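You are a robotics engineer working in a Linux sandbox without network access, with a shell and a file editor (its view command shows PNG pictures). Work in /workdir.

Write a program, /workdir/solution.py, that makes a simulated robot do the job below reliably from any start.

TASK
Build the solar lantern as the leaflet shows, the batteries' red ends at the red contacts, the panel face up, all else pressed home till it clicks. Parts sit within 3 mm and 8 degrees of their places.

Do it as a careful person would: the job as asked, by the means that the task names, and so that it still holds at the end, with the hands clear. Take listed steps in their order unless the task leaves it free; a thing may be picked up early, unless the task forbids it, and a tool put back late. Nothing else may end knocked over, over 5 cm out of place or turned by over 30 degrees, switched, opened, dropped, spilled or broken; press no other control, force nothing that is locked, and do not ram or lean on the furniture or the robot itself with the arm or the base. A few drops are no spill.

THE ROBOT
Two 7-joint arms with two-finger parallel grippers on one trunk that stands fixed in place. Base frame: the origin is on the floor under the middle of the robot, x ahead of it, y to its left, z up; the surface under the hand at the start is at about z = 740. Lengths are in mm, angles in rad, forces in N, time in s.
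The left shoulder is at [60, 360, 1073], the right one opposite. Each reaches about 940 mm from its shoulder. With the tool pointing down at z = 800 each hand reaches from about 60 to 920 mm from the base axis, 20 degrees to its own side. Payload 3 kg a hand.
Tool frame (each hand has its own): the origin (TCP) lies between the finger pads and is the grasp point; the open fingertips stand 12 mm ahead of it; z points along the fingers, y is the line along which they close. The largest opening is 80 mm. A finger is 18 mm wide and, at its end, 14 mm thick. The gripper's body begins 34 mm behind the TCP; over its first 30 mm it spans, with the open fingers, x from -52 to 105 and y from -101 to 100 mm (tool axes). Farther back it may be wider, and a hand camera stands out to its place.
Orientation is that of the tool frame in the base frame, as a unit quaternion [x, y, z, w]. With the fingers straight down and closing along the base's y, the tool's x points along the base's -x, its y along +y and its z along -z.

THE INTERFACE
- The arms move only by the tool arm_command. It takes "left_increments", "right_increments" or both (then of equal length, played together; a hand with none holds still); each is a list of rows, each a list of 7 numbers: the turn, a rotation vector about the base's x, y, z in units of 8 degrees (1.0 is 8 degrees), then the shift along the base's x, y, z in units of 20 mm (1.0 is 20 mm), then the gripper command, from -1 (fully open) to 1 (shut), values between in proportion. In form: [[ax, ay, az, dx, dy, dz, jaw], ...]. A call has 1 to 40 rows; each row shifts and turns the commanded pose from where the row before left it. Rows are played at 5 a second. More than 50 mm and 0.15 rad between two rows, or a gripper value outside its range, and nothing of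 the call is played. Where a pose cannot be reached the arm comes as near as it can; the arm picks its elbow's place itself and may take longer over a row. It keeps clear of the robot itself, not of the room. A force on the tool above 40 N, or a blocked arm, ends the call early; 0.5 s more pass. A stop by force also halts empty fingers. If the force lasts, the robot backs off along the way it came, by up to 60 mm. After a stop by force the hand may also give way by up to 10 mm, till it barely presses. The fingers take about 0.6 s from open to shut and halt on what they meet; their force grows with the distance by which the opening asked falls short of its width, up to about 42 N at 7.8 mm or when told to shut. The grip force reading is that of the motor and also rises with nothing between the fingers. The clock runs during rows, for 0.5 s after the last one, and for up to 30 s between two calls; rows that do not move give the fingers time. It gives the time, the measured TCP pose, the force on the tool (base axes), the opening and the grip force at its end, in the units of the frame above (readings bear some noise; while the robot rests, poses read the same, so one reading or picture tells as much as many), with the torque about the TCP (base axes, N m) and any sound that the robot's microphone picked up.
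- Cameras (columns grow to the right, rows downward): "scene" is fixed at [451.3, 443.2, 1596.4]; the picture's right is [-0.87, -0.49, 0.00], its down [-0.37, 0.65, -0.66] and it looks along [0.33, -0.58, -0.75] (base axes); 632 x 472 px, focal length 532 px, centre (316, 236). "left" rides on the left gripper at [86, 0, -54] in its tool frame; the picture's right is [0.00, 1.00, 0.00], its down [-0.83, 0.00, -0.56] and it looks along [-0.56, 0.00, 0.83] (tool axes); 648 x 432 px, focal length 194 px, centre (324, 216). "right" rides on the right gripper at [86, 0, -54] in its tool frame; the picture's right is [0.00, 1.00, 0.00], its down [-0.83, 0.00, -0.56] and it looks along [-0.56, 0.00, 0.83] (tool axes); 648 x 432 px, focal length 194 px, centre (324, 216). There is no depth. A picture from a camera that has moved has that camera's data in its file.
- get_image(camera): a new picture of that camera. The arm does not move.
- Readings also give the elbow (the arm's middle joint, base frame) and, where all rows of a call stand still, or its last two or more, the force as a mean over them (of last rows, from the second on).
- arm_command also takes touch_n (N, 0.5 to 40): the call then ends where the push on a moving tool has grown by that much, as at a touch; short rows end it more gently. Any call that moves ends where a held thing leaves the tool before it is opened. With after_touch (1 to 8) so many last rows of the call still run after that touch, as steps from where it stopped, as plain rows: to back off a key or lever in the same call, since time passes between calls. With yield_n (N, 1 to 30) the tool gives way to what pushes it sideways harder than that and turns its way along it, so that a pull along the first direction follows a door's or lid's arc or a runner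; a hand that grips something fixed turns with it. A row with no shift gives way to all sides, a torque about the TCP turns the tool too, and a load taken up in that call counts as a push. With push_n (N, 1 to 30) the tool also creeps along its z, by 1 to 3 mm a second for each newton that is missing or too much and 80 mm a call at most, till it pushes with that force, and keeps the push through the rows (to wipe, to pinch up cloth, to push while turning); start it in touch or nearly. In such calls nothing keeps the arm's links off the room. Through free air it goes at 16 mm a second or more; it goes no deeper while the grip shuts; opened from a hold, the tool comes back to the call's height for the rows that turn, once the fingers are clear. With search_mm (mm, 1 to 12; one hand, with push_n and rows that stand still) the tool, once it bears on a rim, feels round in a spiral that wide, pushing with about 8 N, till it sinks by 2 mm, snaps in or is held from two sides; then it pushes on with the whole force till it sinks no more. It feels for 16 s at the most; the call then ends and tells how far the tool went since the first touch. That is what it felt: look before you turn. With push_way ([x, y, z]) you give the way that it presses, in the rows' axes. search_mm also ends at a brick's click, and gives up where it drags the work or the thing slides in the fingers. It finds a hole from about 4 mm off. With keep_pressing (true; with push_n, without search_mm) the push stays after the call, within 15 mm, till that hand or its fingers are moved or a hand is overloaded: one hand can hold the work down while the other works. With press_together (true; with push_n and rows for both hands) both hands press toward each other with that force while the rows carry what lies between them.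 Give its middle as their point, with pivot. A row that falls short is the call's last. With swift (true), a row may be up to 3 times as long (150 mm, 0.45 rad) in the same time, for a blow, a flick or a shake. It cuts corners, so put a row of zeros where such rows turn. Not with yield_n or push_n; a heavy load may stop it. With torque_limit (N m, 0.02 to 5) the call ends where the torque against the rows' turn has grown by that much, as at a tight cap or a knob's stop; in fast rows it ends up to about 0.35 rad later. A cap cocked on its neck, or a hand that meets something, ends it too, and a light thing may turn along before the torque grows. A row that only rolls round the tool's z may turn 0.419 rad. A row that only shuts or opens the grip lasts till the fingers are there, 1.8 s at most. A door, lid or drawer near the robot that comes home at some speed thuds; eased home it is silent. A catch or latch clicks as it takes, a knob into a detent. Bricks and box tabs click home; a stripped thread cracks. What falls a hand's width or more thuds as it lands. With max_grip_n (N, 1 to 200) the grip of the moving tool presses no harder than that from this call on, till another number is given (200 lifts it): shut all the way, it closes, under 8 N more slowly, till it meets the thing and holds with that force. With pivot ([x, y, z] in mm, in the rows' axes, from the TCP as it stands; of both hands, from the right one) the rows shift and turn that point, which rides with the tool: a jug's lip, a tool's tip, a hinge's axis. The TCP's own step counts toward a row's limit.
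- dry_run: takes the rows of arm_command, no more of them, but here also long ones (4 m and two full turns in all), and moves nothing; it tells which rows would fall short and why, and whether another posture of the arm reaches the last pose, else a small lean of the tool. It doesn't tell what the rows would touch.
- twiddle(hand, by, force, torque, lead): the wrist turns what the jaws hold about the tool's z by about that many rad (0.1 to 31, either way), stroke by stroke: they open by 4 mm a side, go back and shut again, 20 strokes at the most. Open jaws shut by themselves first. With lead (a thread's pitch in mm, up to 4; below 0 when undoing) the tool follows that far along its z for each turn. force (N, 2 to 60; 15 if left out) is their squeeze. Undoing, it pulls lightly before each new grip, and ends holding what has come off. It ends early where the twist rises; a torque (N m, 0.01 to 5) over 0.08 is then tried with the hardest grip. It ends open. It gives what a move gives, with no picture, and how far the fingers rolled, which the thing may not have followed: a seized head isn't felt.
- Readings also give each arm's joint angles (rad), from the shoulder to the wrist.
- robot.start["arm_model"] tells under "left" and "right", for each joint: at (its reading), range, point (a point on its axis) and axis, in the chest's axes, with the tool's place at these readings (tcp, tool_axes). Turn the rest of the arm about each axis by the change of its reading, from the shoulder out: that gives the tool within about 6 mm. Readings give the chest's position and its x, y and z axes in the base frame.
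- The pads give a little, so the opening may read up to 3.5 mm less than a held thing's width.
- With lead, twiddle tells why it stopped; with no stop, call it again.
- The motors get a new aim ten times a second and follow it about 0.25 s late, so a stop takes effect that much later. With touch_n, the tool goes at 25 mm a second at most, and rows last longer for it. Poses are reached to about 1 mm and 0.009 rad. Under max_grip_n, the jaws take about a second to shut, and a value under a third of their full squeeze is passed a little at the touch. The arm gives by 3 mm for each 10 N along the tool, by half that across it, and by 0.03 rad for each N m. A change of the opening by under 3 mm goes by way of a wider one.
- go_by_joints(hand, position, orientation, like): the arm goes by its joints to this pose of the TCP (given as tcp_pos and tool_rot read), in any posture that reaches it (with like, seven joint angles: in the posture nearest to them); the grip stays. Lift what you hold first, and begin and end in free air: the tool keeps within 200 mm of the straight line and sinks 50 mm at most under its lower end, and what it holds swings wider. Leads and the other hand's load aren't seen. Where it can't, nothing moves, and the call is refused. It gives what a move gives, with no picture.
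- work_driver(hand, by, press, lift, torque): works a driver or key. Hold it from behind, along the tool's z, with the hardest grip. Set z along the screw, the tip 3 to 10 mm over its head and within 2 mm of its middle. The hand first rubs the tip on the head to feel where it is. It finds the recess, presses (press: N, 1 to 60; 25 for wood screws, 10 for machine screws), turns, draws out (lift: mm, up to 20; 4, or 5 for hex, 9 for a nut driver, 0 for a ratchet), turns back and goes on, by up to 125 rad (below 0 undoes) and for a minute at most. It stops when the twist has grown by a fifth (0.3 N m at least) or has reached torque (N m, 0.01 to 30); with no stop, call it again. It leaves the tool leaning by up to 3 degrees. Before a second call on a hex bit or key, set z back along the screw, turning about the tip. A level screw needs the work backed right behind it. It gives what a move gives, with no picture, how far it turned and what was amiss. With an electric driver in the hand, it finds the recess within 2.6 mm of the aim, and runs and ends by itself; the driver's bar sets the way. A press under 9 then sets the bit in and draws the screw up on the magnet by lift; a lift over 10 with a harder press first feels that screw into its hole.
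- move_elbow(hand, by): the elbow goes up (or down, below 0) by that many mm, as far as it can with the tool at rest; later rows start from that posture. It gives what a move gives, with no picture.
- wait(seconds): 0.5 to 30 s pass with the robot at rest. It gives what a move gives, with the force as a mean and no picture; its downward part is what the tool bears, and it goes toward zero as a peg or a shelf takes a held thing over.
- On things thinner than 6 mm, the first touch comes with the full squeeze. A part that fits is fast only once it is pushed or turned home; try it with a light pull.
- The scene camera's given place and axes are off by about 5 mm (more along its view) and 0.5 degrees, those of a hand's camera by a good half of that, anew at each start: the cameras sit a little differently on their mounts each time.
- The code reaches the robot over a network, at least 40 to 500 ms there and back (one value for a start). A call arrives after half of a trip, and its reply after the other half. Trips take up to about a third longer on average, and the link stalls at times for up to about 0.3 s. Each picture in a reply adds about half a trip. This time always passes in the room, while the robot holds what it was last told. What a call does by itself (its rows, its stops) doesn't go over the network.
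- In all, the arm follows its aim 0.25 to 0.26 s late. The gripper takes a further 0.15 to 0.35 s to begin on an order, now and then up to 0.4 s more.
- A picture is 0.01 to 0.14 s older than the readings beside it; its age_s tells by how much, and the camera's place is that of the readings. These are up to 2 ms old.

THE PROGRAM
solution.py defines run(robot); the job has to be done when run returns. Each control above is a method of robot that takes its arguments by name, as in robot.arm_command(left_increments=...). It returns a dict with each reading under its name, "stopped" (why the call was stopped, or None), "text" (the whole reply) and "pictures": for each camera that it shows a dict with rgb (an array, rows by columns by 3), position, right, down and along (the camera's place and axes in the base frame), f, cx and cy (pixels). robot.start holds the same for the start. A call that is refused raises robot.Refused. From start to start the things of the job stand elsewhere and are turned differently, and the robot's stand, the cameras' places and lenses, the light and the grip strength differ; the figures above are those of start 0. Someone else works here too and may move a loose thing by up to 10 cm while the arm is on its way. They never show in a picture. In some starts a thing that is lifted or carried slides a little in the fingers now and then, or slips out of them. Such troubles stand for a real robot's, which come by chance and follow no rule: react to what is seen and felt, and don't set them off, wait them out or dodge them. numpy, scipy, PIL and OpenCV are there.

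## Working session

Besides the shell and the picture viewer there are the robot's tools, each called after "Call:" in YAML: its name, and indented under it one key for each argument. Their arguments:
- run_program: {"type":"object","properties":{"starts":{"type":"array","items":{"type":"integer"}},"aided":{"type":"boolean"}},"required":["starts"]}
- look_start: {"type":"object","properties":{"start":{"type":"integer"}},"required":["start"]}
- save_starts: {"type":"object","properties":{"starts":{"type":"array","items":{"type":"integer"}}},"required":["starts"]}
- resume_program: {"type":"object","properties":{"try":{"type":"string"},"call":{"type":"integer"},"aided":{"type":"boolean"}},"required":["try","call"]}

Start 0 reads:
time: 0.0
left_tcp_pos: [478.3, 81.9, 1004.3]
left_tool_rot: [0.0, 1.0, 0.0, 0.0]
left_wrist_force: [0.5, -1.1, 0.1]
left_wrist_torque: [0.01, -0.02, 0.02]
left_grip_width: 80.1
left_finger_force: 0.0
left_joint angles: [0.48, -0.052, 0.106, 2.314, 0.007, 0.878, 0.581]
left_elbow: [115.8, 321.4, 1393.2]
right_tcp_pos: [553.1, -326.0, 987.7]
right_tool_rot: [0.0, 1.0, 0.0, 0.0]
right_wrist_force: [0.6, 0.1, 0.8]
right_wrist_torque: [-0.02, -0.03, 0.0]
right_grip_width: 80.1
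right_finger_force: 0.0
right_joint angles: [0.044, -0.049, 0.026, 2.36, 0.002, 0.831, 0.068]
right_elbow: [128.3, -354.1, 1392.1]
chest position: [-0.1, 0.1, 1073.2]
chest axes: [[1.0, 0.0, 0.0], [0.0, 1.0, 0.0], [0.0, 0.0, 1.0]]
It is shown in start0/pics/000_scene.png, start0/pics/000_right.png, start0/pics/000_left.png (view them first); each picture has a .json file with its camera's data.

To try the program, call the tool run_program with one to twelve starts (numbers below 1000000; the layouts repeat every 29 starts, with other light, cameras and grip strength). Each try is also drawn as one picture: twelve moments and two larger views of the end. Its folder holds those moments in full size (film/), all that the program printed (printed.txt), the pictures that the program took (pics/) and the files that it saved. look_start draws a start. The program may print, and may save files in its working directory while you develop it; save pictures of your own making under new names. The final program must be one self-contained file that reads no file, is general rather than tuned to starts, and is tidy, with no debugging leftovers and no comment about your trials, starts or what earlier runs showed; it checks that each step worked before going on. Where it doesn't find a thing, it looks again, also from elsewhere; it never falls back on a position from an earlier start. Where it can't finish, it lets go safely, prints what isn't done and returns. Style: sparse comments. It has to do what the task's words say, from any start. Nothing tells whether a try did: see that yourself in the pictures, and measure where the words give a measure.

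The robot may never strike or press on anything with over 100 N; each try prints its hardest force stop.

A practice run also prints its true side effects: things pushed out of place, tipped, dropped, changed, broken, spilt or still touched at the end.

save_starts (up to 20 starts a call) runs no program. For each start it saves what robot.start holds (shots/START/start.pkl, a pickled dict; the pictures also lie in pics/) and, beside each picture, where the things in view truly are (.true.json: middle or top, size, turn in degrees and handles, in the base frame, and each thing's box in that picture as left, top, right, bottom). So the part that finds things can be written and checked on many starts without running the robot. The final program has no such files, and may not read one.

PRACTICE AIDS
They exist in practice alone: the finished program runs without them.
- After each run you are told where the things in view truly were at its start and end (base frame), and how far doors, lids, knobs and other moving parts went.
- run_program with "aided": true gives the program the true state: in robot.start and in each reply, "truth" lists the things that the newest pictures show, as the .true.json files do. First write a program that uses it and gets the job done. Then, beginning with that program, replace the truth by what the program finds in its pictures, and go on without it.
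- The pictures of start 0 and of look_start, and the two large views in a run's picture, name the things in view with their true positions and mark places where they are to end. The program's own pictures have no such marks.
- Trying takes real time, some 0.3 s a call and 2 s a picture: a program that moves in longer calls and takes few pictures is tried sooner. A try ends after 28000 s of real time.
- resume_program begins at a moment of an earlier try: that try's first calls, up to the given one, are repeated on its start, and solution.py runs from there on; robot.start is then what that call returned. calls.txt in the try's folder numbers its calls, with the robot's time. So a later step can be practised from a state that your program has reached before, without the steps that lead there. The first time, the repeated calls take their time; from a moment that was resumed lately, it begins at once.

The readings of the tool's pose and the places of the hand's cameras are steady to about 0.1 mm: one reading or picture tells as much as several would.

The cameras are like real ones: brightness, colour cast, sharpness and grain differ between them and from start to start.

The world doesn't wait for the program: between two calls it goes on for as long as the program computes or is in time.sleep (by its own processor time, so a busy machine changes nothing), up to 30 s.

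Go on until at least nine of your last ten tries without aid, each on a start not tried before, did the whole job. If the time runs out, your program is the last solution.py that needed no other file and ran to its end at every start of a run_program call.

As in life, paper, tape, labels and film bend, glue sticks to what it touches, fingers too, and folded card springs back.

```bash
cd /workdir; ls -laR . | head -50; cat start0/pics/*.json; nproc; free -g
```

```text
.:
total 16
drwxr-xr-x  4 agent agent 4096 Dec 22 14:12 .
drwxr-xr-x 22 root  root  4096 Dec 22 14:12 ..
drwxr-xr-x  2 agent agent 4096 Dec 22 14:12 pics
drwxr-xr-x  3 agent agent 4096 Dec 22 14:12 start0

./pics:
total 8
drwxr-xr-x 2 agent agent 4096 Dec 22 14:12 .
drwxr-xr-x 4 agent agent 4096 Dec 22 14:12 ..

./start0:
total 12
drwxr-xr-x 3 agent agent 4096 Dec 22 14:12 .
drwxr-xr-x 4 agent agent 4096 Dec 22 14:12 ..
drwxr-xr-x 2 agent agent 4096 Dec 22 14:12 pics

./start0/pics:
total 1136
drwxr-xr-x 2 agent agent   4096 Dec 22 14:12 .
drwxr-xr-x 3 agent agent   4096 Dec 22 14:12 ..
-rw-r--r-- 1 agent agent    190 Jan  1  1970 000_left.json
-rw-r--r-- 1 agent agent 355585 Jan  1  1970 000_left.png
-rw-r--r-- 1 agent agent    194 Jan  1  1970 000_right.json
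-rw-r--r-- 1 agent agent 367643 Jan  1  1970 000_right.png
-rw-r--r-- 1 agent agent    196 Jan  1  1970 000_scene.json
-rw-r--r-- 1 agent agent 416003 Jan  1  1970 000_scene.png
{"position": [392.3, 81.9, 1057.6], "right": [-0.0005, 1.0, 0.0005], "down": [0.8264, 0.0001, 0.563], "along": [0.563, 0.0006, -0.8264], "f": 194.1, "cx": 324.0, "cy": 216.0, "age_s": 0.107}{"position": [468.3, -326.6, 1042.2], "right": [-0.0004, 1.0, 0.0003], "down": [0.8263, 0.0002, 0.5633], "along": [0.5633, 0.0004, -0.8263], "f": 194.1, "cx": 324.0, "cy": 216.0, "age_s": 0.115}{"position": [451.3, 443.2, 1596.4], "right": [-0.8703, -0.4925, 0.0], "down": [-0.3682, 0.6506, -0.6642], "along": [0.3271, -0.578, -0.7476], "f": 531.9, "cx": 316.0, "cy": 236.0, "age_s": 0.108}2
               total        used        free      shared  buff/cache   available
Mem:               3           0           3           0           0           3
Swap:              0           0           0
```

View /workdir/start0/pics/000_scene.png

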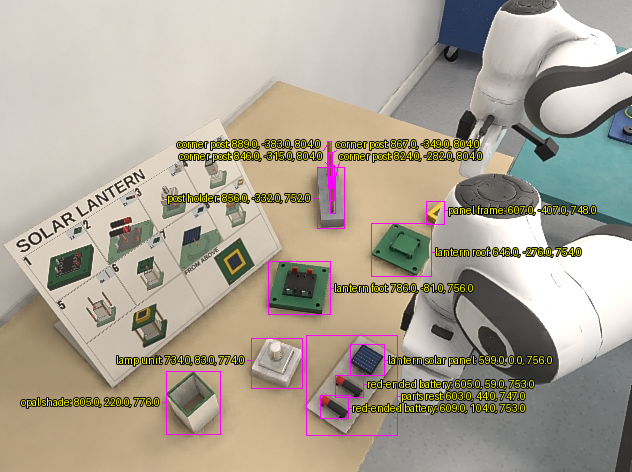

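View /workdir/start0/pics/000_right.png

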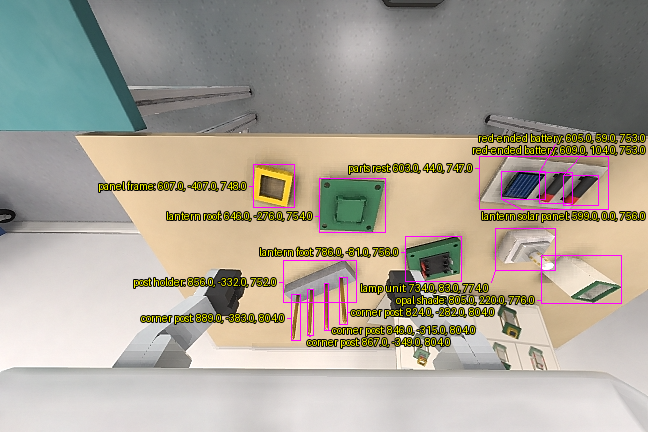

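View /workdir/start0/pics/000_left.png

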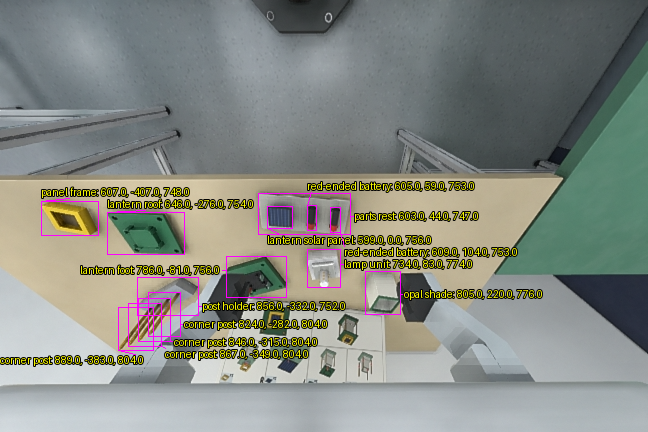

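Call:
save_starts:
  starts: [0,1,2,3,4,5,6,7,8,9,10,11,12,13,14]

```text
shots/0: start.pkl, pics/000_scene.true.json, pics/000_right.true.json, pics/000_left.true.json
shots/1: start.pkl, pics/000_scene.true.json, pics/000_right.true.json, pics/000_left.true.json
shots/2: start.pkl, pics/000_scene.true.json, pics/000_right.true.json, pics/000_left.true.json
shots/3: start.pkl, pics/000_scene.true.json, pics/000_right.true.json, pics/000_left.true.json
shots/4: start.pkl, pics/000_scene.true.json, pics/000_right.true.json, pics/000_left.true.json
shots/5: start.pkl, pics/000_scene.true.json, pics/000_right.true.json, pics/000_left.true.json
shots/6: start.pkl, pics/000_scene.true.json, pics/000_right.true.json, pics/000_left.true.json
shots/7: start.pkl, pics/000_scene.true.json, pics/000_right.true.json, pics/000_left.true.json
shots/8: start.pkl, pics/000_scene.true.json, pics/000_right.true.json, pics/000_left.true.json
shots/9: start.pkl, pics/000_scene.true.json, pics/000_right.true.json, pics/000_left.true.json
shots/10: start.pkl, pics/000_scene.true.json, pics/000_right.true.json, pics/000_left.true.json
shots/11: start.pkl, pics/000_scene.true.json, pics/000_right.true.json, pics/000_left.true.json
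shots/12: start.pkl, pics/000_scene.true.json, pics/000_right.true.json, pics/000_left.true.json
shots/13: start.pkl, pics/000_scene.true.json, pics/000_right.true.json, pics/000_left.true.json
shots/14: start.pkl, pics/000_scene.true.json, pics/000_right.true.json, pics/000_left.true.json
```

```bash
cd /workdir; ls -R shots/0; cat shots/0/pics/000_scene.true.json; python3 -c "
import pickle
s=pickle.load(open('shots/0/start.pkl','rb'))
for k,v in s.items():
    if k=='pictures':
        for c,p in v.items(): print(c,{a:(b if a!='rgb' else b.shape) for a,b in p.items()})
    else: print(k,':',v)
"; python3 -V; pip list 2>/dev/null
```

```text
shots/0:
pics
start.pkl

shots/0/pics:
000_left.json
000_left.png
000_left.true.json
000_right.json
000_right.png
000_right.true.json
000_scene.json
000_scene.png
000_scene.true.json
{"time_s": 0.0, "things": [{"name": "lantern foot", "centre": [786.0, -81.0, 756.0], "size": [104.0, 104.0, 33.0], "yaw": -69.0, "tilt": 0, "foot_top_z": [740.0, 773.0], "box": [268, 261, 330, 314]}, {"name": "lantern solar panel", "centre": [599.0, 0.0, 756.0], "size": [44.0, 44.0, 3.0], "yaw": -95.0, "tilt": 0, "foot_top_z": [755.0, 758.0], "box": [350, 344, 384, 375]}, {"name": "red-ended battery", "centre": [609.0, 104.0, 753.0], "size": [50.0, 14.0, 14.0], "yaw": -5.0, "tilt": 0, "foot_top_z": [746.0, 760.0], "box": [320, 395, 348, 418]}, {"name": "red-ended battery", "centre": [605.0, 59.0, 753.0], "size": [50.0, 14.0, 14.0], "yaw": -5.0, "tilt": 0, "foot_top_z": [746.0, 760.0], "box": [335, 375, 363, 397]}, {"name": "lamp unit", "centre": [734.0, 83.0, 774.0], "size": [66.0, 66.0, 68.0], "yaw": -82.0, "tilt": 0, "foot_top_z": [740.0, 808.0], "box": [251, 338, 302, 388]}, {"name": "opal shade", "centre": [805.0, 220.0, 776.0], "size": [54.0, 54.0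, 72.0], "yaw": -104.0, "tilt": 0, "foot_top_z": [740.0, 812.0], "box": [166, 371, 220, 434]}, {"name": "corner post", "centre": [824.0, -282.0, 804.0], "size": [8.0, 8.0, 118.0], "yaw": -57.0, "tilt": 0, "foot_top_z": [745.0, 863.0], "box": [330, 177, 335, 213]}, {"name": "corner post", "centre": [846.0, -315.0, 804.0], "size": [8.0, 8.0, 118.0], "yaw": -57.0, "tilt": 0, "foot_top_z": [745.0, 863.0], "box": [329, 165, 334, 200]}, {"name": "corner post", "centre": [867.0, -349.0, 804.0], "size": [8.0, 8.0, 118.0], "yaw": -57.0, "tilt": 0, "foot_top_z": [745.0, 863.0], "box": [328, 152, 332, 188]}, {"name": "corner post", "centre": [889.0, -383.0, 804.0], "size": [8.0, 8.0, 118.0], "yaw": -57.0, "tilt": 0, "foot_top_z": [745.0, 863.0], "box": [327, 141, 331, 176]}, {"name": "lantern roof", "centre": [646.0, -276.0, 754.0], "size": [104.0, 104.0, 27.0], "yaw": -92.0, "tilt": 0, "foot_top_z": [740.0, 767.0], "box": [371, 223, 431, 276]}, {"name": "panel frame", "centre": [607.0, -407.0, 748.0], "size": [58.0, 58.0, 17.0], "yaw": -105.0, "tilt": 0, "foot_top_z": [740.0, 757.0], "box": [426, 201, 444, 224]}, {"name": "parts rest", "centre": [603.0, 44.0, 747.0], "size": [170.0, 80.0, 15.0], "yaw": -95.0, "tilt": 0, "foot_top_z": [740.0, 755.0], "box": [306, 335, 397, 435]}, {"name": "post holder", "centre": [856.0, -332.0, 752.0], "size": [170.0, 50.0, 25.0], "yaw": -57.0, "tilt": 0, "foot_top_z": [740.0, 765.0], "box": [317, 167, 344, 228]}]}stopped : None
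text : time: 0.0
left_tcp_pos: [478.3, 81.9, 1004.3]
left_tool_rot: [0.0, 1.0, 0.0, 0.0]
left_wrist_force: [0.5, -1.1, 0.1]
left_wrist_torque: [0.01, -0.02, 0.02]
left_grip_width: 80.1
left_finger_force: 0.0
left_joint angles: [0.48, -0.052, 0.106, 2.314, 0.007, 0.878, 0.581]
left_elbow: [115.8, 321.4, 1393.2]
right_tcp_pos: [553.1, -326.0, 987.7]
right_tool_rot: [0.0, 1.0, 0.0, 0.0]
right_wrist_force: [0.6, 0.1, 0.8]
right_wrist_torque: [-0.02, -0.03, 0.0]
right_grip_width: 80.1
right_finger_force: 0.0
right_joint angles: [0.044, -0.049, 0.026, 2.36, 0.002, 0.831, 0.068]
right_elbow: [128.3, -354.1, 1392.1]
chest position: [-0.1, 0.1, 1073.2]
chest axes: [[1.0, 0.0, 0.0], [0.0, 1.0, 0.0], [0.0, 0.0, 1.0]]
time : 0.0
left_tcp_pos : [478.3, 81.9, 1004.3]
left_tool_rot : [0.0, 1.0, 0.0, 0.0]
left_wrist_force : [0.5, -1.1, 0.1]
left_wrist_torque : [0.01, -0.02, 0.02]
left_grip_width : 80.1
left_finger_force : 0.0
left_joint angles : [0.48, -0.052, 0.106, 2.314, 0.007, 0.878, 0.581]
left_elbow : [115.8, 321.4, 1393.2]
right_tcp_pos : [553.1, -326.0, 987.7]
right_tool_rot : [0.0, 1.0, 0.0, 0.0]
right_wrist_force : [0.6, 0.1, 0.8]
right_wrist_torque : [-0.02, -0.03, 0.0]
right_grip_width : 80.1
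right_finger_force : 0.0
right_joint angles : [0.044, -0.049, 0.026, 2.36, 0.002, 0.831, 0.068]
right_elbow : [128.3, -354.1, 1392.1]
chest position : [-0.1, 0.1, 1073.2]
chest axes : [[1.0, 0.0, 0.0], [0.0, 1.0, 0.0], [0.0, 0.0, 1.0]]
scene {'position': array([ 451.3,  443.2, 1596.4]), 'right': array([-0.8703, -0.4925,  0.    ]), 'down': array([-0.3682,  0.6506, -0.6642]), 'along': array([ 0.3271, -0.578 , -0.7476]), 'f': 531.9, 'cx': 316.0, 'cy': 236.0, 'age_s': 0.108, 'rgb': (472, 632, 3)}
right {'position': array([ 468.3, -326.6, 1042.2]), 'right': array([-4.e-04,  1.e+00,  3.e-04]), 'down': array([8.263e-01, 2.000e-04, 5.633e-01]), 'along': array([ 5.633e-01,  4.000e-04, -8.263e-01]), 'f': 194.1, 'cx': 324.0, 'cy': 216.0, 'age_s': 0.115, 'rgb': (432, 648, 3)}
left {'position': array([ 392.3,   81.9, 1057.6]), 'right': array([-5.e-04,  1.e+00,  5.e-04]), 'down': array([8.264e-01, 1.000e-04, 5.630e-01]), 'along': array([ 5.630e-01,  6.000e-04, -8.264e-01]), 'f': 194.1, 'cx': 324.0, 'cy': 216.0, 'age_s': 0.107, 'rgb': (432, 648, 3)}
arm_model : {'left': {'at': [0.48066, -0.05219, 0.10577, 2.315, 0.00733, 0.8786, 0.58172], 'range': [[-2.86234, 2.86234], [-1.72788, 1.72788], [-2.86234, 2.86234], [0.10472, 3.03687], [-2.86234, 2.86234], [-0.57596, 3.12414], [-3.64774, 2.07694]], 'point': [[60.0, 360.0, 0.0], [60.0, 360.0, 0.0], [45.4, 367.6, 315.6], [114.0, 322.0, 319.8], [404.7, 130.1, 138.3], [404.7, 130.1, 138.3], [478.2, 81.8, 31.3]], 'axis': [[0.0, 0.0, -1.0], [0.4624, 0.8867, 0.0], [0.0462, -0.0241, -0.9986], [0.5533, 0.833, 0.0055], [-0.6432, 0.423, 0.6383], [0.5494, 0.8356, -0.0002], [0.0001, 0.0001, 1.0]], 'slides': [False, False, False, False, False, False, False], 'tcp': [478.2, 81.8, -68.7], 'tool_axes': [[-1.0, -0.0001, 0.0001], [-0.0001, 1.0, -0.0001], [-0.0001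, -0.0001, -1.0]]}, 'right': {'at': [0.04311, -0.04887, 0.02583, 2.35951, 0.00175, 0.83078, 0.06772], 'range': [[-2.86234, 2.86234], [-1.72788, 1.72788], [-2.86234, 2.86234], [0.10472, 3.03687], [-2.86234, 2.86234], [-0.57596, 3.12414], [-3.64774, 2.07694]], 'point': [[60.0, -360.0, 0.0], [60.0, -360.0, 0.0], [44.6, -360.7, 315.6], [126.8, -355.0, 319.6], [465.2, -331.9, 121.7], [465.2, -331.9, 121.7], [553.0, -326.0, 14.7]], 'axis': [[0.0, 0.0, 1.0], [-0.0431, 0.9991, 0.0], [-0.0488, -0.0021, 0.9988], [-0.0688, 0.9976, -0.0013], [0.7369, 0.0499, -0.6742], [-0.0676, 0.9977, 0.0], [0.0001, 0.0, -1.0]], 'slides': [False, False, False, False, False, False, False], 'tcp': [553.1, -326.0, -85.3], 'tool_axes': [[-1.0, 0.0, -0.0001], [0.0, 1.0, 0.0], [0.0001, 0.0, -1.0]]}}
Python 3.13.15
```

Call:
save_starts:
  starts: [15,16,17,18,19,20,21,22,23,24,25,26,27,28]

```text
shots/15: start.pkl, pics/000_scene.true.json, pics/000_right.true.json, pics/000_left.true.json
shots/16: start.pkl, pics/000_scene.true.json, pics/000_right.true.json, pics/000_left.true.json
shots/17: start.pkl, pics/000_scene.true.json, pics/000_right.true.json, pics/000_left.true.json
shots/18: start.pkl, pics/000_scene.true.json, pics/000_right.true.json, pics/000_left.true.json
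shots/19: start.pkl, pics/000_scene.true.json, pics/000_right.true.json, pics/000_left.true.json
shots/20: start.pkl, pics/000_scene.true.json, pics/000_right.true.json, pics/000_left.true.json
shots/21: start.pkl, pics/000_scene.true.json, pics/000_right.true.json, pics/000_left.true.json
shots/22: start.pkl, pics/000_scene.true.json, pics/000_right.true.json, pics/000_left.true.json
shots/23: start.pkl, pics/000_scene.true.json, pics/000_right.true.json, pics/000_left.true.json
shots/24: start.pkl, pics/000_scene.true.json, pics/000_right.true.json, pics/000_left.true.json
shots/25: start.pkl, pics/000_scene.true.json, pics/000_right.true.json, pics/000_left.true.json
shots/26: start.pkl, pics/000_scene.true.json, pics/000_right.true.json, pics/000_left.true.json
shots/27: start.pkl, pics/000_scene.true.json, pics/000_right.true.json, pics/000_left.true.json
shots/28: start.pkl, pics/000_scene.true.json, pics/000_right.true.json, pics/000_left.true.json
```

```bash
cd /workdir; python3 -c "
from PIL import Image
im=Image.open('shots/0/pics/000_scene.png').crop((0,110,300,400)).resize((1200,1160),Image.LANCZOS); im.save('/tmp/a.png')
ims=[Image.open(f'shots/{i}/pics/000_scene.png') for i in range(1,7)]
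W=Image.new('RGB',(632*3,472*2))
for i,m in enumerate(ims): W.paste(m,((i%3)*632,(i//3)*472))
W.save('/tmp/b.png')
"; python3 -c "
import numpy, scipy, cv2; print(numpy.__version__, scipy.__version__, cv2.__version__)
import pkgutil; print([m.name for m in pkgutil.iter_modules() if 'site-packages' in str(m.module_finder)])"; which gcc g++ cc
```

```text
2.3.5 1.16.1 4.12.0
['OpenGL', 'PIL', 'absl', 'etils', 'fsspec', 'glfw', 'importlib_resources', 'mujoco', 'numpy', 'scipy', 'typing_extensions', 'zipp']which: no gcc in (/usr/local/sbin:/usr/local/bin:/usr/sbin:/usr/bin:/sbin:/bin)
which: no g++ in (/usr/local/sbin:/usr/local/bin:/usr/sbin:/usr/bin:/sbin:/bin)
which: no cc in (/usr/local/sbin:/usr/local/bin:/usr/sbin:/usr/bin:/sbin:/bin)
```

View /tmp/a.png

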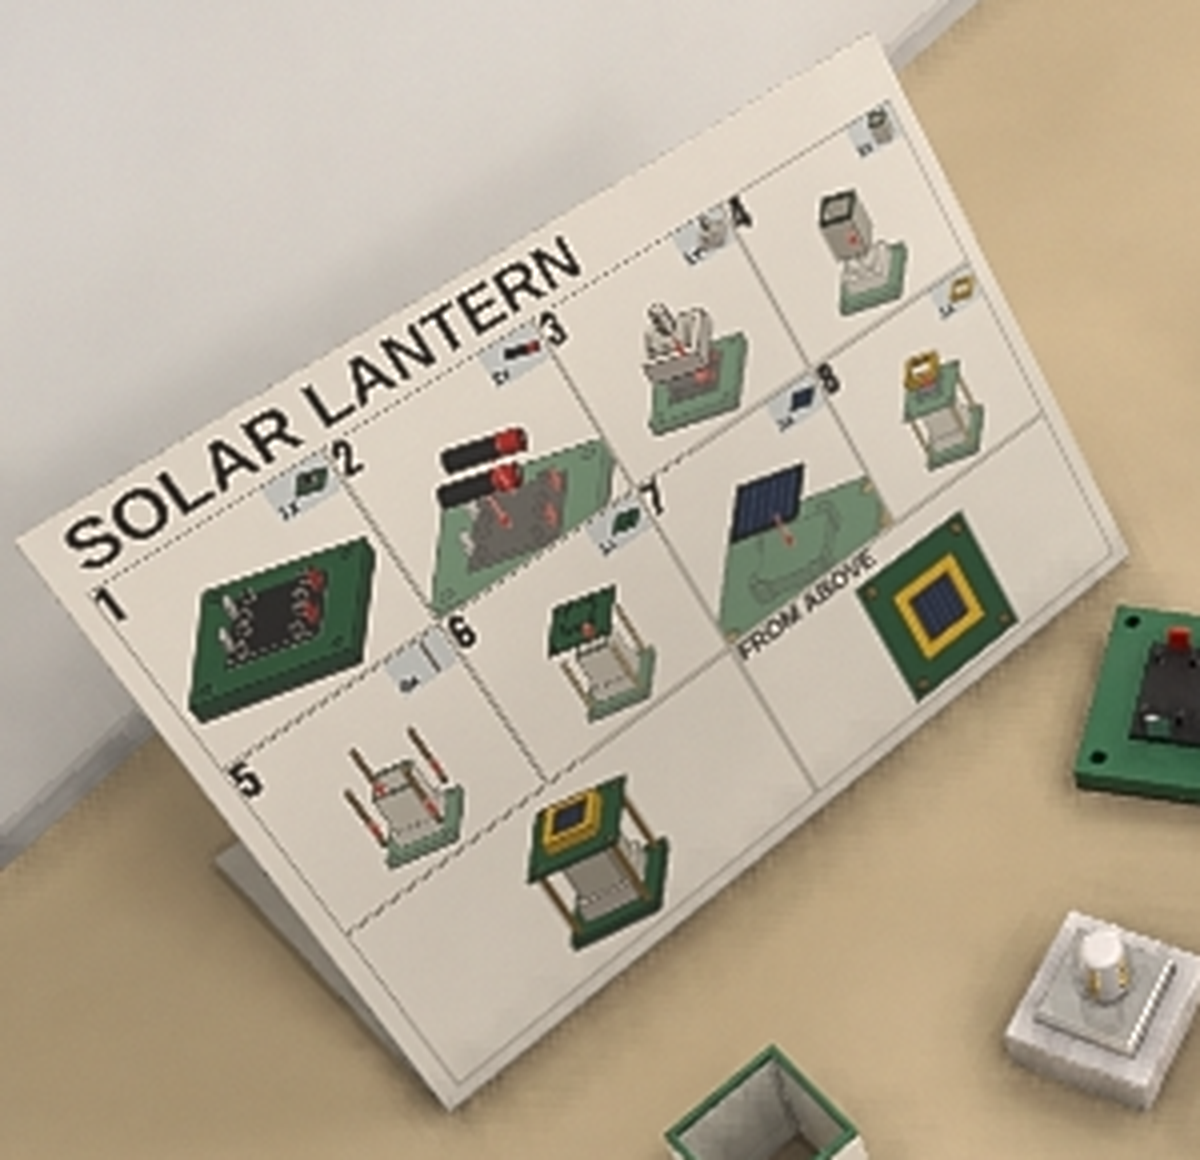

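View /tmp/b.png

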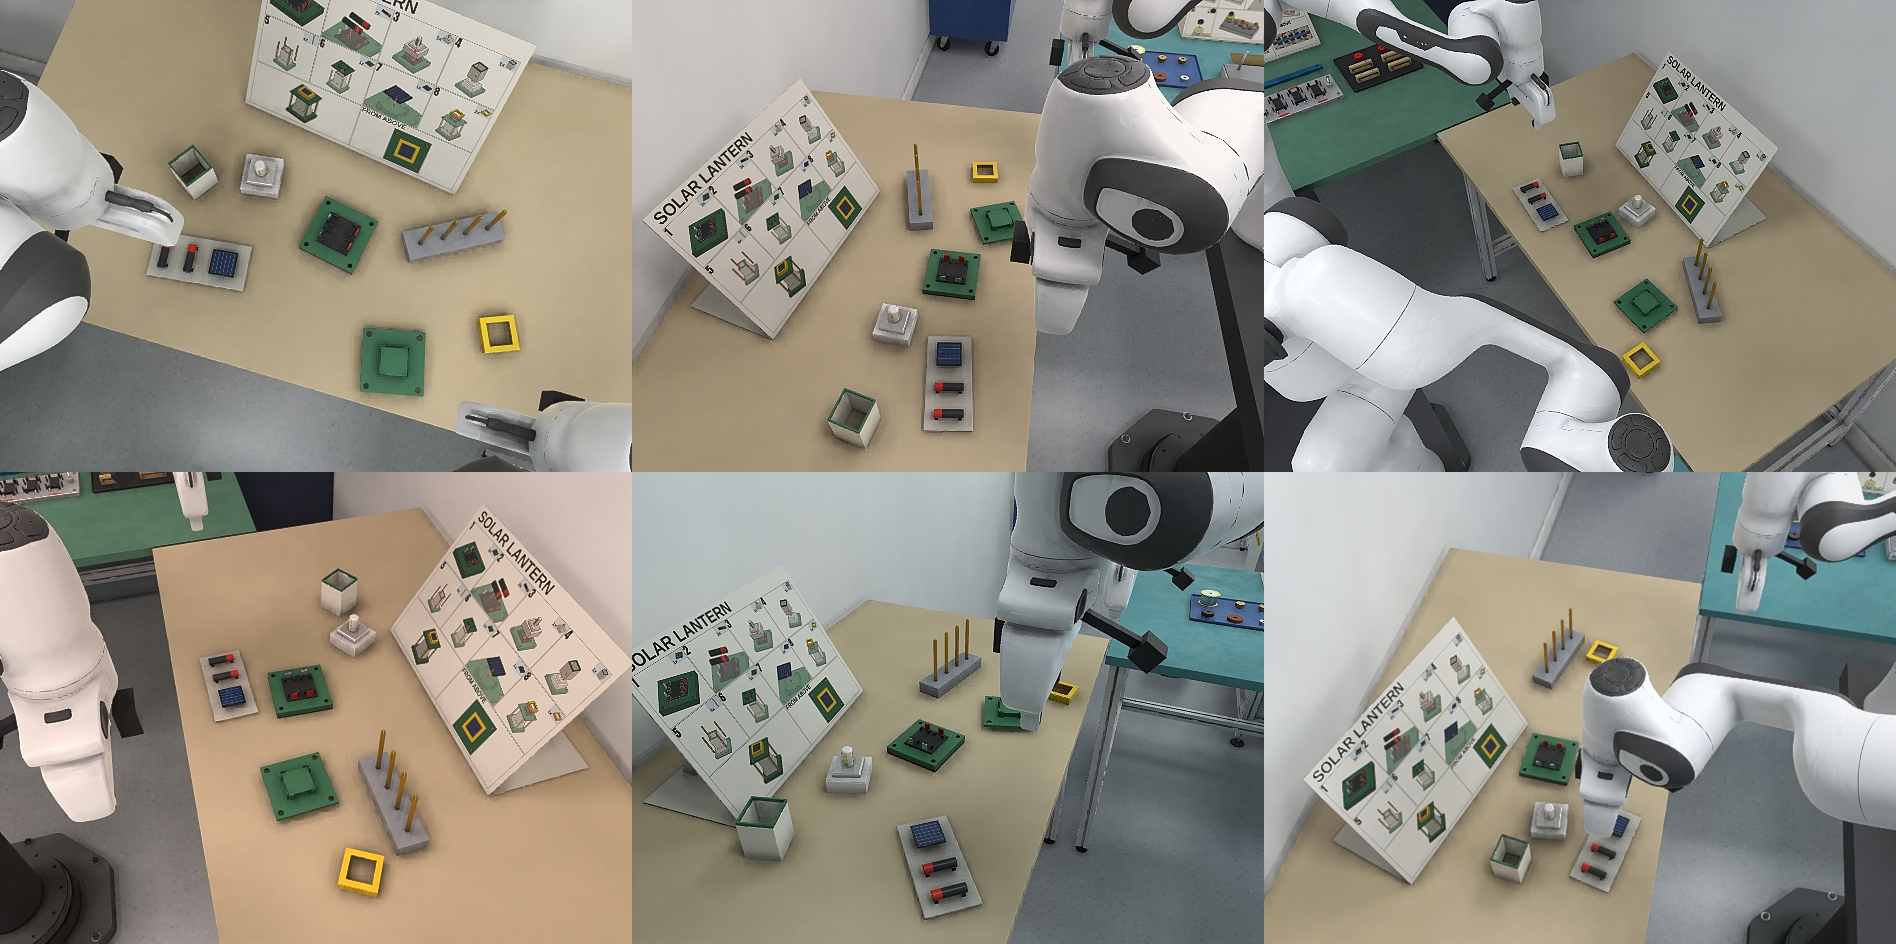

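```bash
cd /workdir; cat > /tmp/lay.py <<'E'
import json,pickle,numpy as np
short={'lantern foot':'foot','lantern solar panel':'pan','red-ended battery':'bat','lamp unit':'lamp','opal shade':'shade','lantern roof':'roof','panel frame':'frame','parts rest':'rest','post holder':'hold'}
allv={}
for i in range(29):
    T={}
    for c in ['scene','left','right']:
        for t in json.load(open(f'shots/{i}/pics/000_{c}.true.json'))['things']:
            T[(t['name'],tuple(t['centre']))]=t
    s=pickle.load(open(f'shots/{i}/start.pkl','rb'))
    out=''
    for (n,c),t in sorted(T.items()):
        allv.setdefault(n,[]).append(list(c)+[t['yaw']]+t['size']+t['foot_top_z'])
        if n in short and n not in('lantern solar panel',): out+=f" {short[n]} {c[0]:.0f},{c[1]:.0f},{t['yaw']:.0f}"
    print(i,[t['foot_top_z'][0] for t in T.values() if t['name']=='lantern foot'],out)
    print('    ',s['left_tcp_pos'],s['right_tcp_pos'],s['left_tool_rot'],s['chest position'],s['pictures']['left']['f'],s['pictures']['right']['f'],s['pictures']['scene']['f'],s['pictures']['scene']['position'],s['pictures']['left']['rgb'].shape,s['pictures']['scene']['rgb'].shape)
np.set_printoptions(suppress=True,linewidth=200)
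for n,v in allv.items():
    v=np.array(v); print(n,len(v),v.min(0),v.max(0))
E
python3 /tmp/lay.py
```

```text
0 [740.0]  lamp 734,83,-82 foot 786,-81,-69 roof 646,-276,-92 shade 805,220,-104 frame 607,-407,-105 rest 603,44,-95 hold 856,-332,-57 bat 605,59,-5 bat 609,104,-5
     [478.3, 81.9, 1004.3] [553.1, -326.0, 987.7] [0.0, 1.0, 0.0, 0.0] [-0.1, 0.1, 1073.2] 194.1 194.1 531.9 [ 451.3  443.2 1596.4] (432, 648, 3) (472, 632, 3)
1 [740.0]  lamp 859,42,-83 foot 794,-117,-101 roof 609,-261,-79 shade 824,155,-124 frame 702,-420,-69 rest 684,102,-84 hold 844,-309,-61 bat 677,162,6 bat 682,117,6
     [645.8, 139.1, 1085.3] [544.1, -404.5, 1031.2] [0.0, 1.0, 0.0, 0.0] [0.2, 0.1, 1072.9] 194.1 194.1 594.4 [ 521.1 -145.  1752.2] (432, 648, 3) (472, 632, 3)
2 [740.0]  lamp 788,29,-92 foot 707,-108,-88 roof 630,-264,-66 shade 803,216,-101 frame 683,-420,-80 rest 672,114,-80 hold 818,-300,-74 bat 662,173,10 bat 670,129,10
     [547.3, 99.3, 1050.5] [521.8, -416.4, 1007.3] [0.0, 1.0, 0.0, 0.0] [0.1, 0.0, 1073.2] 194.1 194.1 489.5 [ 602.7  469.5 1544. ] (432, 648, 3) (472, 632, 3)
3 [740.0]  lamp 826,-57,-79 foot 712,-67,-97 roof 676,-293,-84 shade 775,173,-111 frame 585,-400,-87 rest 637,108,-95 bat 638,123,-5 bat 642,168,-5
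     [617.5, 104.1, 1067.6] [311.1, -696.4, 1027.6] [0.0, 1.0, 0.0, 0.0] [0.1, -0.0, 1073.0] 194.1 194.1 648.4 [ 112.3 -884.2 2002.3] (432, 648, 3) (472, 632, 3)
4 [740.0]  lamp 893,60,-58 foot 753,-47,-93 roof 698,-250,-87 shade 900,178,-57 frame 748,-419,-120 rest 627,9,-89 bat 626,24,1 bat 626,69,1
     [623.5, 115.9, 1055.9] [462.8, -343.9, 1043.5] [0.0, 1.0, 0.0, 0.0] [-0.2, -0.0, 1072.9] 194.1 194.1 570.6 [ 577.7 -752.3 1536.2] (432, 648, 3) (472, 632, 3)
5 [740.0]  lamp 865,30,-70 foot 781,-102,-100 roof 667,-260,-73 shade 900,202,-75 frame 590,-378,-98 rest 659,141,-51 hold 831,-354,-103 bat 621,188,39 bat 649,153,39
     [536.6, 136.8, 1055.0] [502.8, -309.4, 979.8] [0.0, 1.0, 0.0, 0.0] [0.1, 0.1, 1073.1] 194.1 194.1 538.9 [ 449.2  624.4 1355.8] (432, 648, 3) (472, 632, 3)
6 [740.0]  lamp 750,73,-83 foot 787,-71,-91 roof 645,-140,-80 shade 798,176,-96 frame 737,-386,-103 rest 632,98,-102 bat 635,112,-12 bat 645,156,-12
     [627.2, 131.8, 1016.1] [458.6, -300.5, 1085.6] [0.0, 1.0, 0.0, 0.0] [0.0, -0.1, 1072.9] 194.1 194.1 648.4 [ 562.9  632.9 1900.1] (432, 648, 3) (472, 632, 3)
7 [740.0]  lamp 810,71,-115 foot 773,-116,-92 roof 723,-261,-79 shade 810,172,-119 frame 578,-386,-89 rest 686,160,-85 hold 828,-347,-91 bat 681,220,5 bat 685,175,5
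     [492.0, 150.5, 1015.3] [540.0, -368.8, 1075.6] [0.0, 1.0, 0.0, 0.0] [-0.0, 0.1, 1073.1] 194.1 194.1 548.1 [ 737.9 -819.5 1399.2] (432, 648, 3) (472, 632, 3)
8 [740.0]  lamp 781,50,-82 foot 719,-120,-94 roof 720,-294,-95 shade 801,193,-95 frame 593,-331,-67 rest 635,151,-110 bat 641,165,-20 bat 656,208,-20
     [552.4, 109.4, 979.8] [517.0, -383.0, 1052.3] [0.0, 1.0, 0.0, 0.0] [-0.1, 0.0, 1072.8] 194.1 194.1 648.4 [  316.1 -1060.5  2125.8] (432, 648, 3) (472, 632, 3)
9 [740.0]  lamp 844,-30,-109 foot 705,-74,-106 roof 673,-259,-98 shade 754,193,-105 frame 715,-397,-89 rest 636,148,-76 bat 621,206,14 bat 633,162,14
     [580.3, 138.9, 1004.4] [434.1, -278.6, 1071.4] [0.0, 1.0, 0.0, 0.0] [0.0, 0.1, 1073.1] 194.1 194.1 516.5 [ 741.3 -746.6 1475.9] (432, 648, 3) (472, 632, 3)
10 [740.0]  lamp 863,83,-87 foot 739,-69,-94 roof 606,-183,-84 shade 813,224,-75 frame 598,-358,-93 rest 674,133,-83 hold 783,-309,-94 bat 667,192,7 bat 672,148,7
     [594.2, 106.6, 1082.3] [493.1, -337.0, 1035.0] [0.0, 1.0, 0.0, 0.0] [-0.0, 0.0, 1073.0] 194.1 194.1 648.4 [ 479.2  798.8 1716.1] (432, 648, 3) (472, 632, 3)
11 [740.0]  lamp 787,64,-94 foot 726,-60,-75 roof 662,-195,-92 shade 885,108,-87 frame 698,-313,-74 rest 626,114,-91 bat 626,129,-1 bat 627,174,-1
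     [665.3, 181.4, 1029.6] [500.6, -346.0, 1068.7] [0.0, 1.0, 0.0, 0.0] [-0.0, 0.0, 1072.9] 194.1 194.1 648.4 [ 596.6  860.4 1673.9] (432, 648, 3) (472, 632, 3)
12 [740.0]  lamp 840,65,-70 foot 706,-108,-110 roof 666,-276,-99 shade 874,209,-97 frame 704,-435,-65 rest 604,128,-99 hold 826,-317,-119 bat 606,142,-9 bat 613,187,-9
     [535.4, 160.3, 1080.7] [523.9, -283.7, 1018.6] [0.0, 1.0, 0.0, 0.0] [-0.1, -0.1, 1073.0] 194.1 194.1 575.3 [ 485.2 -862.5 1368.2] (432, 648, 3) (472, 632, 3)
13 [740.0]  lamp 844,42,-92 foot 703,-82,-104 roof 649,-232,-84 shade 791,210,-72 frame 600,-337,-91 rest 616,124,-93 hold 788,-260,-96 bat 616,139,-3 bat 619,184,-3
     [586.1, 158.6, 1059.0] [601.8, -339.0, 1035.8] [0.0, 1.0, 0.0, 0.0] [-0.1, -0.0, 1072.9] 194.1 194.1 552.1 [ 542.8  624.1 1363.4] (432, 648, 3) (472, 632, 3)
14 [740.0]  lamp 792,75,-91 foot 759,-88,-60 roof 653,-264,-62 shade 889,82,-58 frame 714,-385,-87 rest 683,135,-80 hold 819,-272,-93 bat 673,194,10 bat 681,150,10
     [633.3, 227.9, 1048.4] [609.1, -297.5, 1065.8] [0.0, 1.0, 0.0, 0.0] [-0.2, 0.2, 1073.0] 194.1 194.1 648.4 [ -193.6 -1073.3  1742.9] (432, 648, 3) (472, 632, 3)
15 [740.0]  lamp 804,51,-90 foot 744,-66,-86 roof 645,-209,-91 shade 827,181,-124 frame 637,-378,-115 rest 625,76,-88 bat 623,136,2 bat 625,91,2
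     [602.7, 180.6, 1044.4] [447.9, -264.3, 997.9] [0.0, 1.0, 0.0, 0.0] [0.1, 0.2, 1072.9] 194.1 194.1 573.8 [ 362.  -701.2 1454.7] (432, 648, 3) (472, 632, 3)
16 [740.0]  lamp 799,64,-82 foot 741,-109,-82 roof 736,-268,-103 shade 833,226,-117 frame 804,-447,-67 rest 665,160,-55 bat 630,210,35 bat 656,173,35
     [664.6, 142.1, 1039.5] [518.1, -365.0, 1036.3] [0.0, 1.0, 0.0, 0.0] [-0.1, 0.1, 1073.1] 194.1 194.1 595.0 [ 509.6 -280.8 1768.8] (432, 648, 3) (472, 632, 3)
17 [740.0]  lamp 756,42,-95 foot 772,-75,-73 roof 675,-219,-88 shade 684,158,-93 frame 688,-336,-112 rest 635,16,-98 bat 637,31,-8 bat 644,76,-8
     [570.3, 106.5, 1020.8] [545.8, -412.6, 1067.1] [0.0, 1.0, 0.0, 0.0] [-0.1, -0.1, 1073.0] 194.1 194.1 509.8 [ 570.3  342.1 1591.9] (432, 648, 3) (472, 632, 3)
18 [740.0]  lamp 768,118,-110 foot 708,-76,-64 roof 704,-282,-115 shade 859,226,-81 frame 707,-428,-114 rest 613,134,-106 hold 844,-273,-91 bat 617,148,-16 bat 630,192,-16
     [478.7, 78.9, 1019.1] [540.1, -367.5, 1052.8] [0.0, 1.0, 0.0, 0.0] [-0.1, 0.0, 1072.9] 194.1 194.1 509.5 [ 603.2 -637.8 1610.8] (432, 648, 3) (472, 632, 3)
19 [740.0]  lamp 815,96,-76 foot 774,-89,-86 roof 729,-288,-77 shade 693,175,-89 frame 734,-426,-124 rest 610,9,-100 bat 613,24,-10 bat 621,68,-10
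     [533.1, 118.0, 979.8] [509.5, -416.0, 1083.4] [0.0, 1.0, 0.0, 0.0] [-0.0, 0.0, 1073.0] 194.1 194.1 596.7 [ 553.8 -606.3 1612.5] (432, 648, 3) (472, 632, 3)
20 [740.0]  lamp 800,43,-87 foot 775,-73,-90 roof 670,-288,-95 shade 815,169,-114 frame 686,-408,-98 rest 636,85,-95 hold 828,-315,-121 bat 637,100,-5 bat 641,145,-5
     [503.7, 155.4, 1046.9] [565.7, -338.7, 1038.3] [0.0, 1.0, 0.0, 0.0] [-0.0, 0.0, 1073.0] 194.1 194.1 648.4 [  81.7  689.  2166.9] (432, 648, 3) (472, 632, 3)
21 [740.0]  lamp 852,-25,-77 foot 715,-88,-84 roof 672,-223,-82 shade 895,87,-67 frame 632,-366,-89 rest 673,86,-66 bat 648,141,24 bat 667,99,24
     [580.6, 161.3, 1013.0] [479.2, -286.7, 1074.5] [0.0, 1.0, 0.0, 0.0] [0.0, 0.0, 1073.1] 194.1 194.1 573.6 [ 284.5 -706.1 1311.5] (432, 648, 3) (472, 632, 3)
22 [740.0]  lamp 757,94,-118 foot 744,-78,-110 roof 650,-281,-96 shade 787,189,-98 frame 730,-396,-87 rest 651,149,-92 hold 826,-348,-104 bat 651,164,-2 bat 652,209,-2
     [550.0, 79.0, 981.4] [484.5, -300.0, 987.5] [0.0, 1.0, 0.0, 0.0] [-0.0, 0.1, 1072.8] 194.1 194.1 507.2 [ 414.8  568.9 1341.7] (432, 648, 3) (472, 632, 3)
23 [740.0]  lamp 820,59,-93 foot 752,-66,-107 roof 612,-231,-83 shade 827,173,-113 frame 698,-389,-86 rest 677,155,-67 bat 654,211,23 bat 671,169,23
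     [537.6, 112.1, 1040.6] [421.4, -301.9, 1080.1] [0.0, 1.0, 0.0, 0.0] [-0.2, -0.0, 1073.0] 194.1 194.1 550.2 [ 488.  -787.8 1345.4] (432, 648, 3) (472, 632, 3)
24 [740.0]  lamp 823,39,-108 foot 736,-105,-73 roof 630,-273,-55 shade 800,151,-86 frame 699,-429,-61 rest 611,77,-76 hold 806,-315,-96 bat 596,135,14 bat 607,91,14
     [507.0, 115.0, 1058.8] [487.0, -356.6, 1021.4] [0.0, 1.0, 0.0, 0.0] [0.1, -0.0, 1073.0] 194.1 194.1 549.7 [ 573.8 -845.3 1369.6] (432, 648, 3) (472, 632, 3)
25 [740.0]  lamp 799,73,-83 foot 725,-82,-92 roof 660,-273,-90 shade 836,218,-63 frame 685,-380,-102 rest 636,97,-57 hold 795,-300,-85 bat 604,148,33 bat 628,110,33
     [506.8, 122.5, 1054.8] [423.8, -326.3, 995.4] [0.0, 1.0, 0.0, 0.0] [0.1, -0.1, 1073.1] 194.1 194.1 648.4 [ 470.3  867.9 1637. ] (432, 648, 3) (472, 632, 3)
26 [740.0]  lamp 782,70,-71 foot 742,-57,-101 roof 646,-256,-93 shade 845,193,-90 frame 668,-381,-63 rest 648,145,-91 hold 800,-304,-77 bat 648,160,-1 bat 649,205,-1
     [576.2, 135.3, 1052.6] [527.1, -366.4, 1001.3] [0.0, 1.0, 0.0, 0.0] [-0.0, -0.0, 1073.0] 194.1 194.1 648.4 [ 420.6  911.2 1529.6] (432, 648, 3) (472, 632, 3)
27 [740.0]  lamp 677,-4,-88 foot 762,-124,-84 roof 663,-268,-95 shade 802,181,-109 frame 678,-391,-61 rest 687,150,-91 bat 687,165,-1 bat 688,210,-1
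     [519.3, 124.2, 1034.1] [452.4, -349.5, 1022.5] [0.0, 1.0, 0.0, 0.0] [0.0, 0.1, 1073.0] 194.1 194.1 531.8 [ 488.4 -760.1 1416.7] (432, 648, 3) (472, 632, 3)
28 [740.0]  lamp 828,36,-80 foot 733,-93,-102 roof 627,-281,-101 shade 771,152,-73 frame 720,-418,-71 rest 639,121,-79 hold 824,-315,-80 bat 628,180,11 bat 636,135,11
     [674.1, 118.7, 1077.7] [561.0, -330.7, 1023.5] [0.0, 1.0, 0.0, 0.0] [-0.1, 0.0, 1073.0] 194.1 194.1 508.3 [ 421.9  551.3 1344.3] (432, 648, 3) (472, 632, 3)
corner post 116 [ 779. -413.  804. -121.    8.    8.  118.  745.  863.] [ 889. -177.  804.  -57.    8.    8.  118.  745.  863.]
lamp unit 29 [ 677.  -57.  774. -118.   66.   66.   68.  740.  808.] [893. 118. 774. -58.  66.  66.  68. 740. 808.]
lantern foot 29 [ 703. -124.  756. -110.  104.  104.   33.  740.  773.] [794. -47. 756. -60. 104. 104.  33. 740. 773.]
lantern roof 29 [ 606. -294.  754. -115.  104.  104.   27.  740.  767.] [ 736. -140.  754.  -55.  104.  104.   27.  740.  767.]
lantern solar panel 29 [ 597.  -35.  756. -110.   44.   44.    3.  755.  758.] [694. 124. 756. -51.  44.  44.   3. 755. 758.]
opal shade 29 [ 684.   82.  776. -124.   54.   54.   72.  740.  812.] [900. 226. 776. -57.  54.  54.  72. 740. 812.]
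panel frame 29 [ 578. -447.  748. -124.   58.   58.   17.  740.  757.] [ 804. -313.  748.  -61.   58.   58.   17.  740.  757.]
parts rest 29 [ 603.    9.  747. -110.  170.   80.   15.  740.  755.] [687. 160. 747. -51. 170.  80.  15. 740. 755.]
post holder 16 [ 783. -354.  752. -121.  170.   50.   25.  740.  765.] [ 856. -260.  752.  -57.  170.   50.   25.  740.  765.]
red-ended battery 58 [596.  24. 753. -20.  50.  14.  14. 746. 760.] [688. 220. 753.  39.  50.  14.  14. 746. 760.]
blue parts tray 1 [ 225. -985.  745.  180.  240.  190.   10.  740.  750.] [ 225. -985.  745.  180.  240.  190.   10.  740.  750.]
brake disc 1 [ 230. -930.  748.  180.   40.   40.    9.  744.  753.] [ 230. -930.  748.  180.   40.   40.    9.  744.  753.]
small solder spool 1 [  298. -1030.   760.   180.    52.    52.    32.   744.   776.] [  298. -1030.   760.   180.    52.    52.    32.   744.   776.]
leaflet 2 [ 999.  -54.  873. -106.  420.  193.  265.  740. 1005.] [1006.   24.  873.  -93.  420.  193.  265.  740. 1005.]
```

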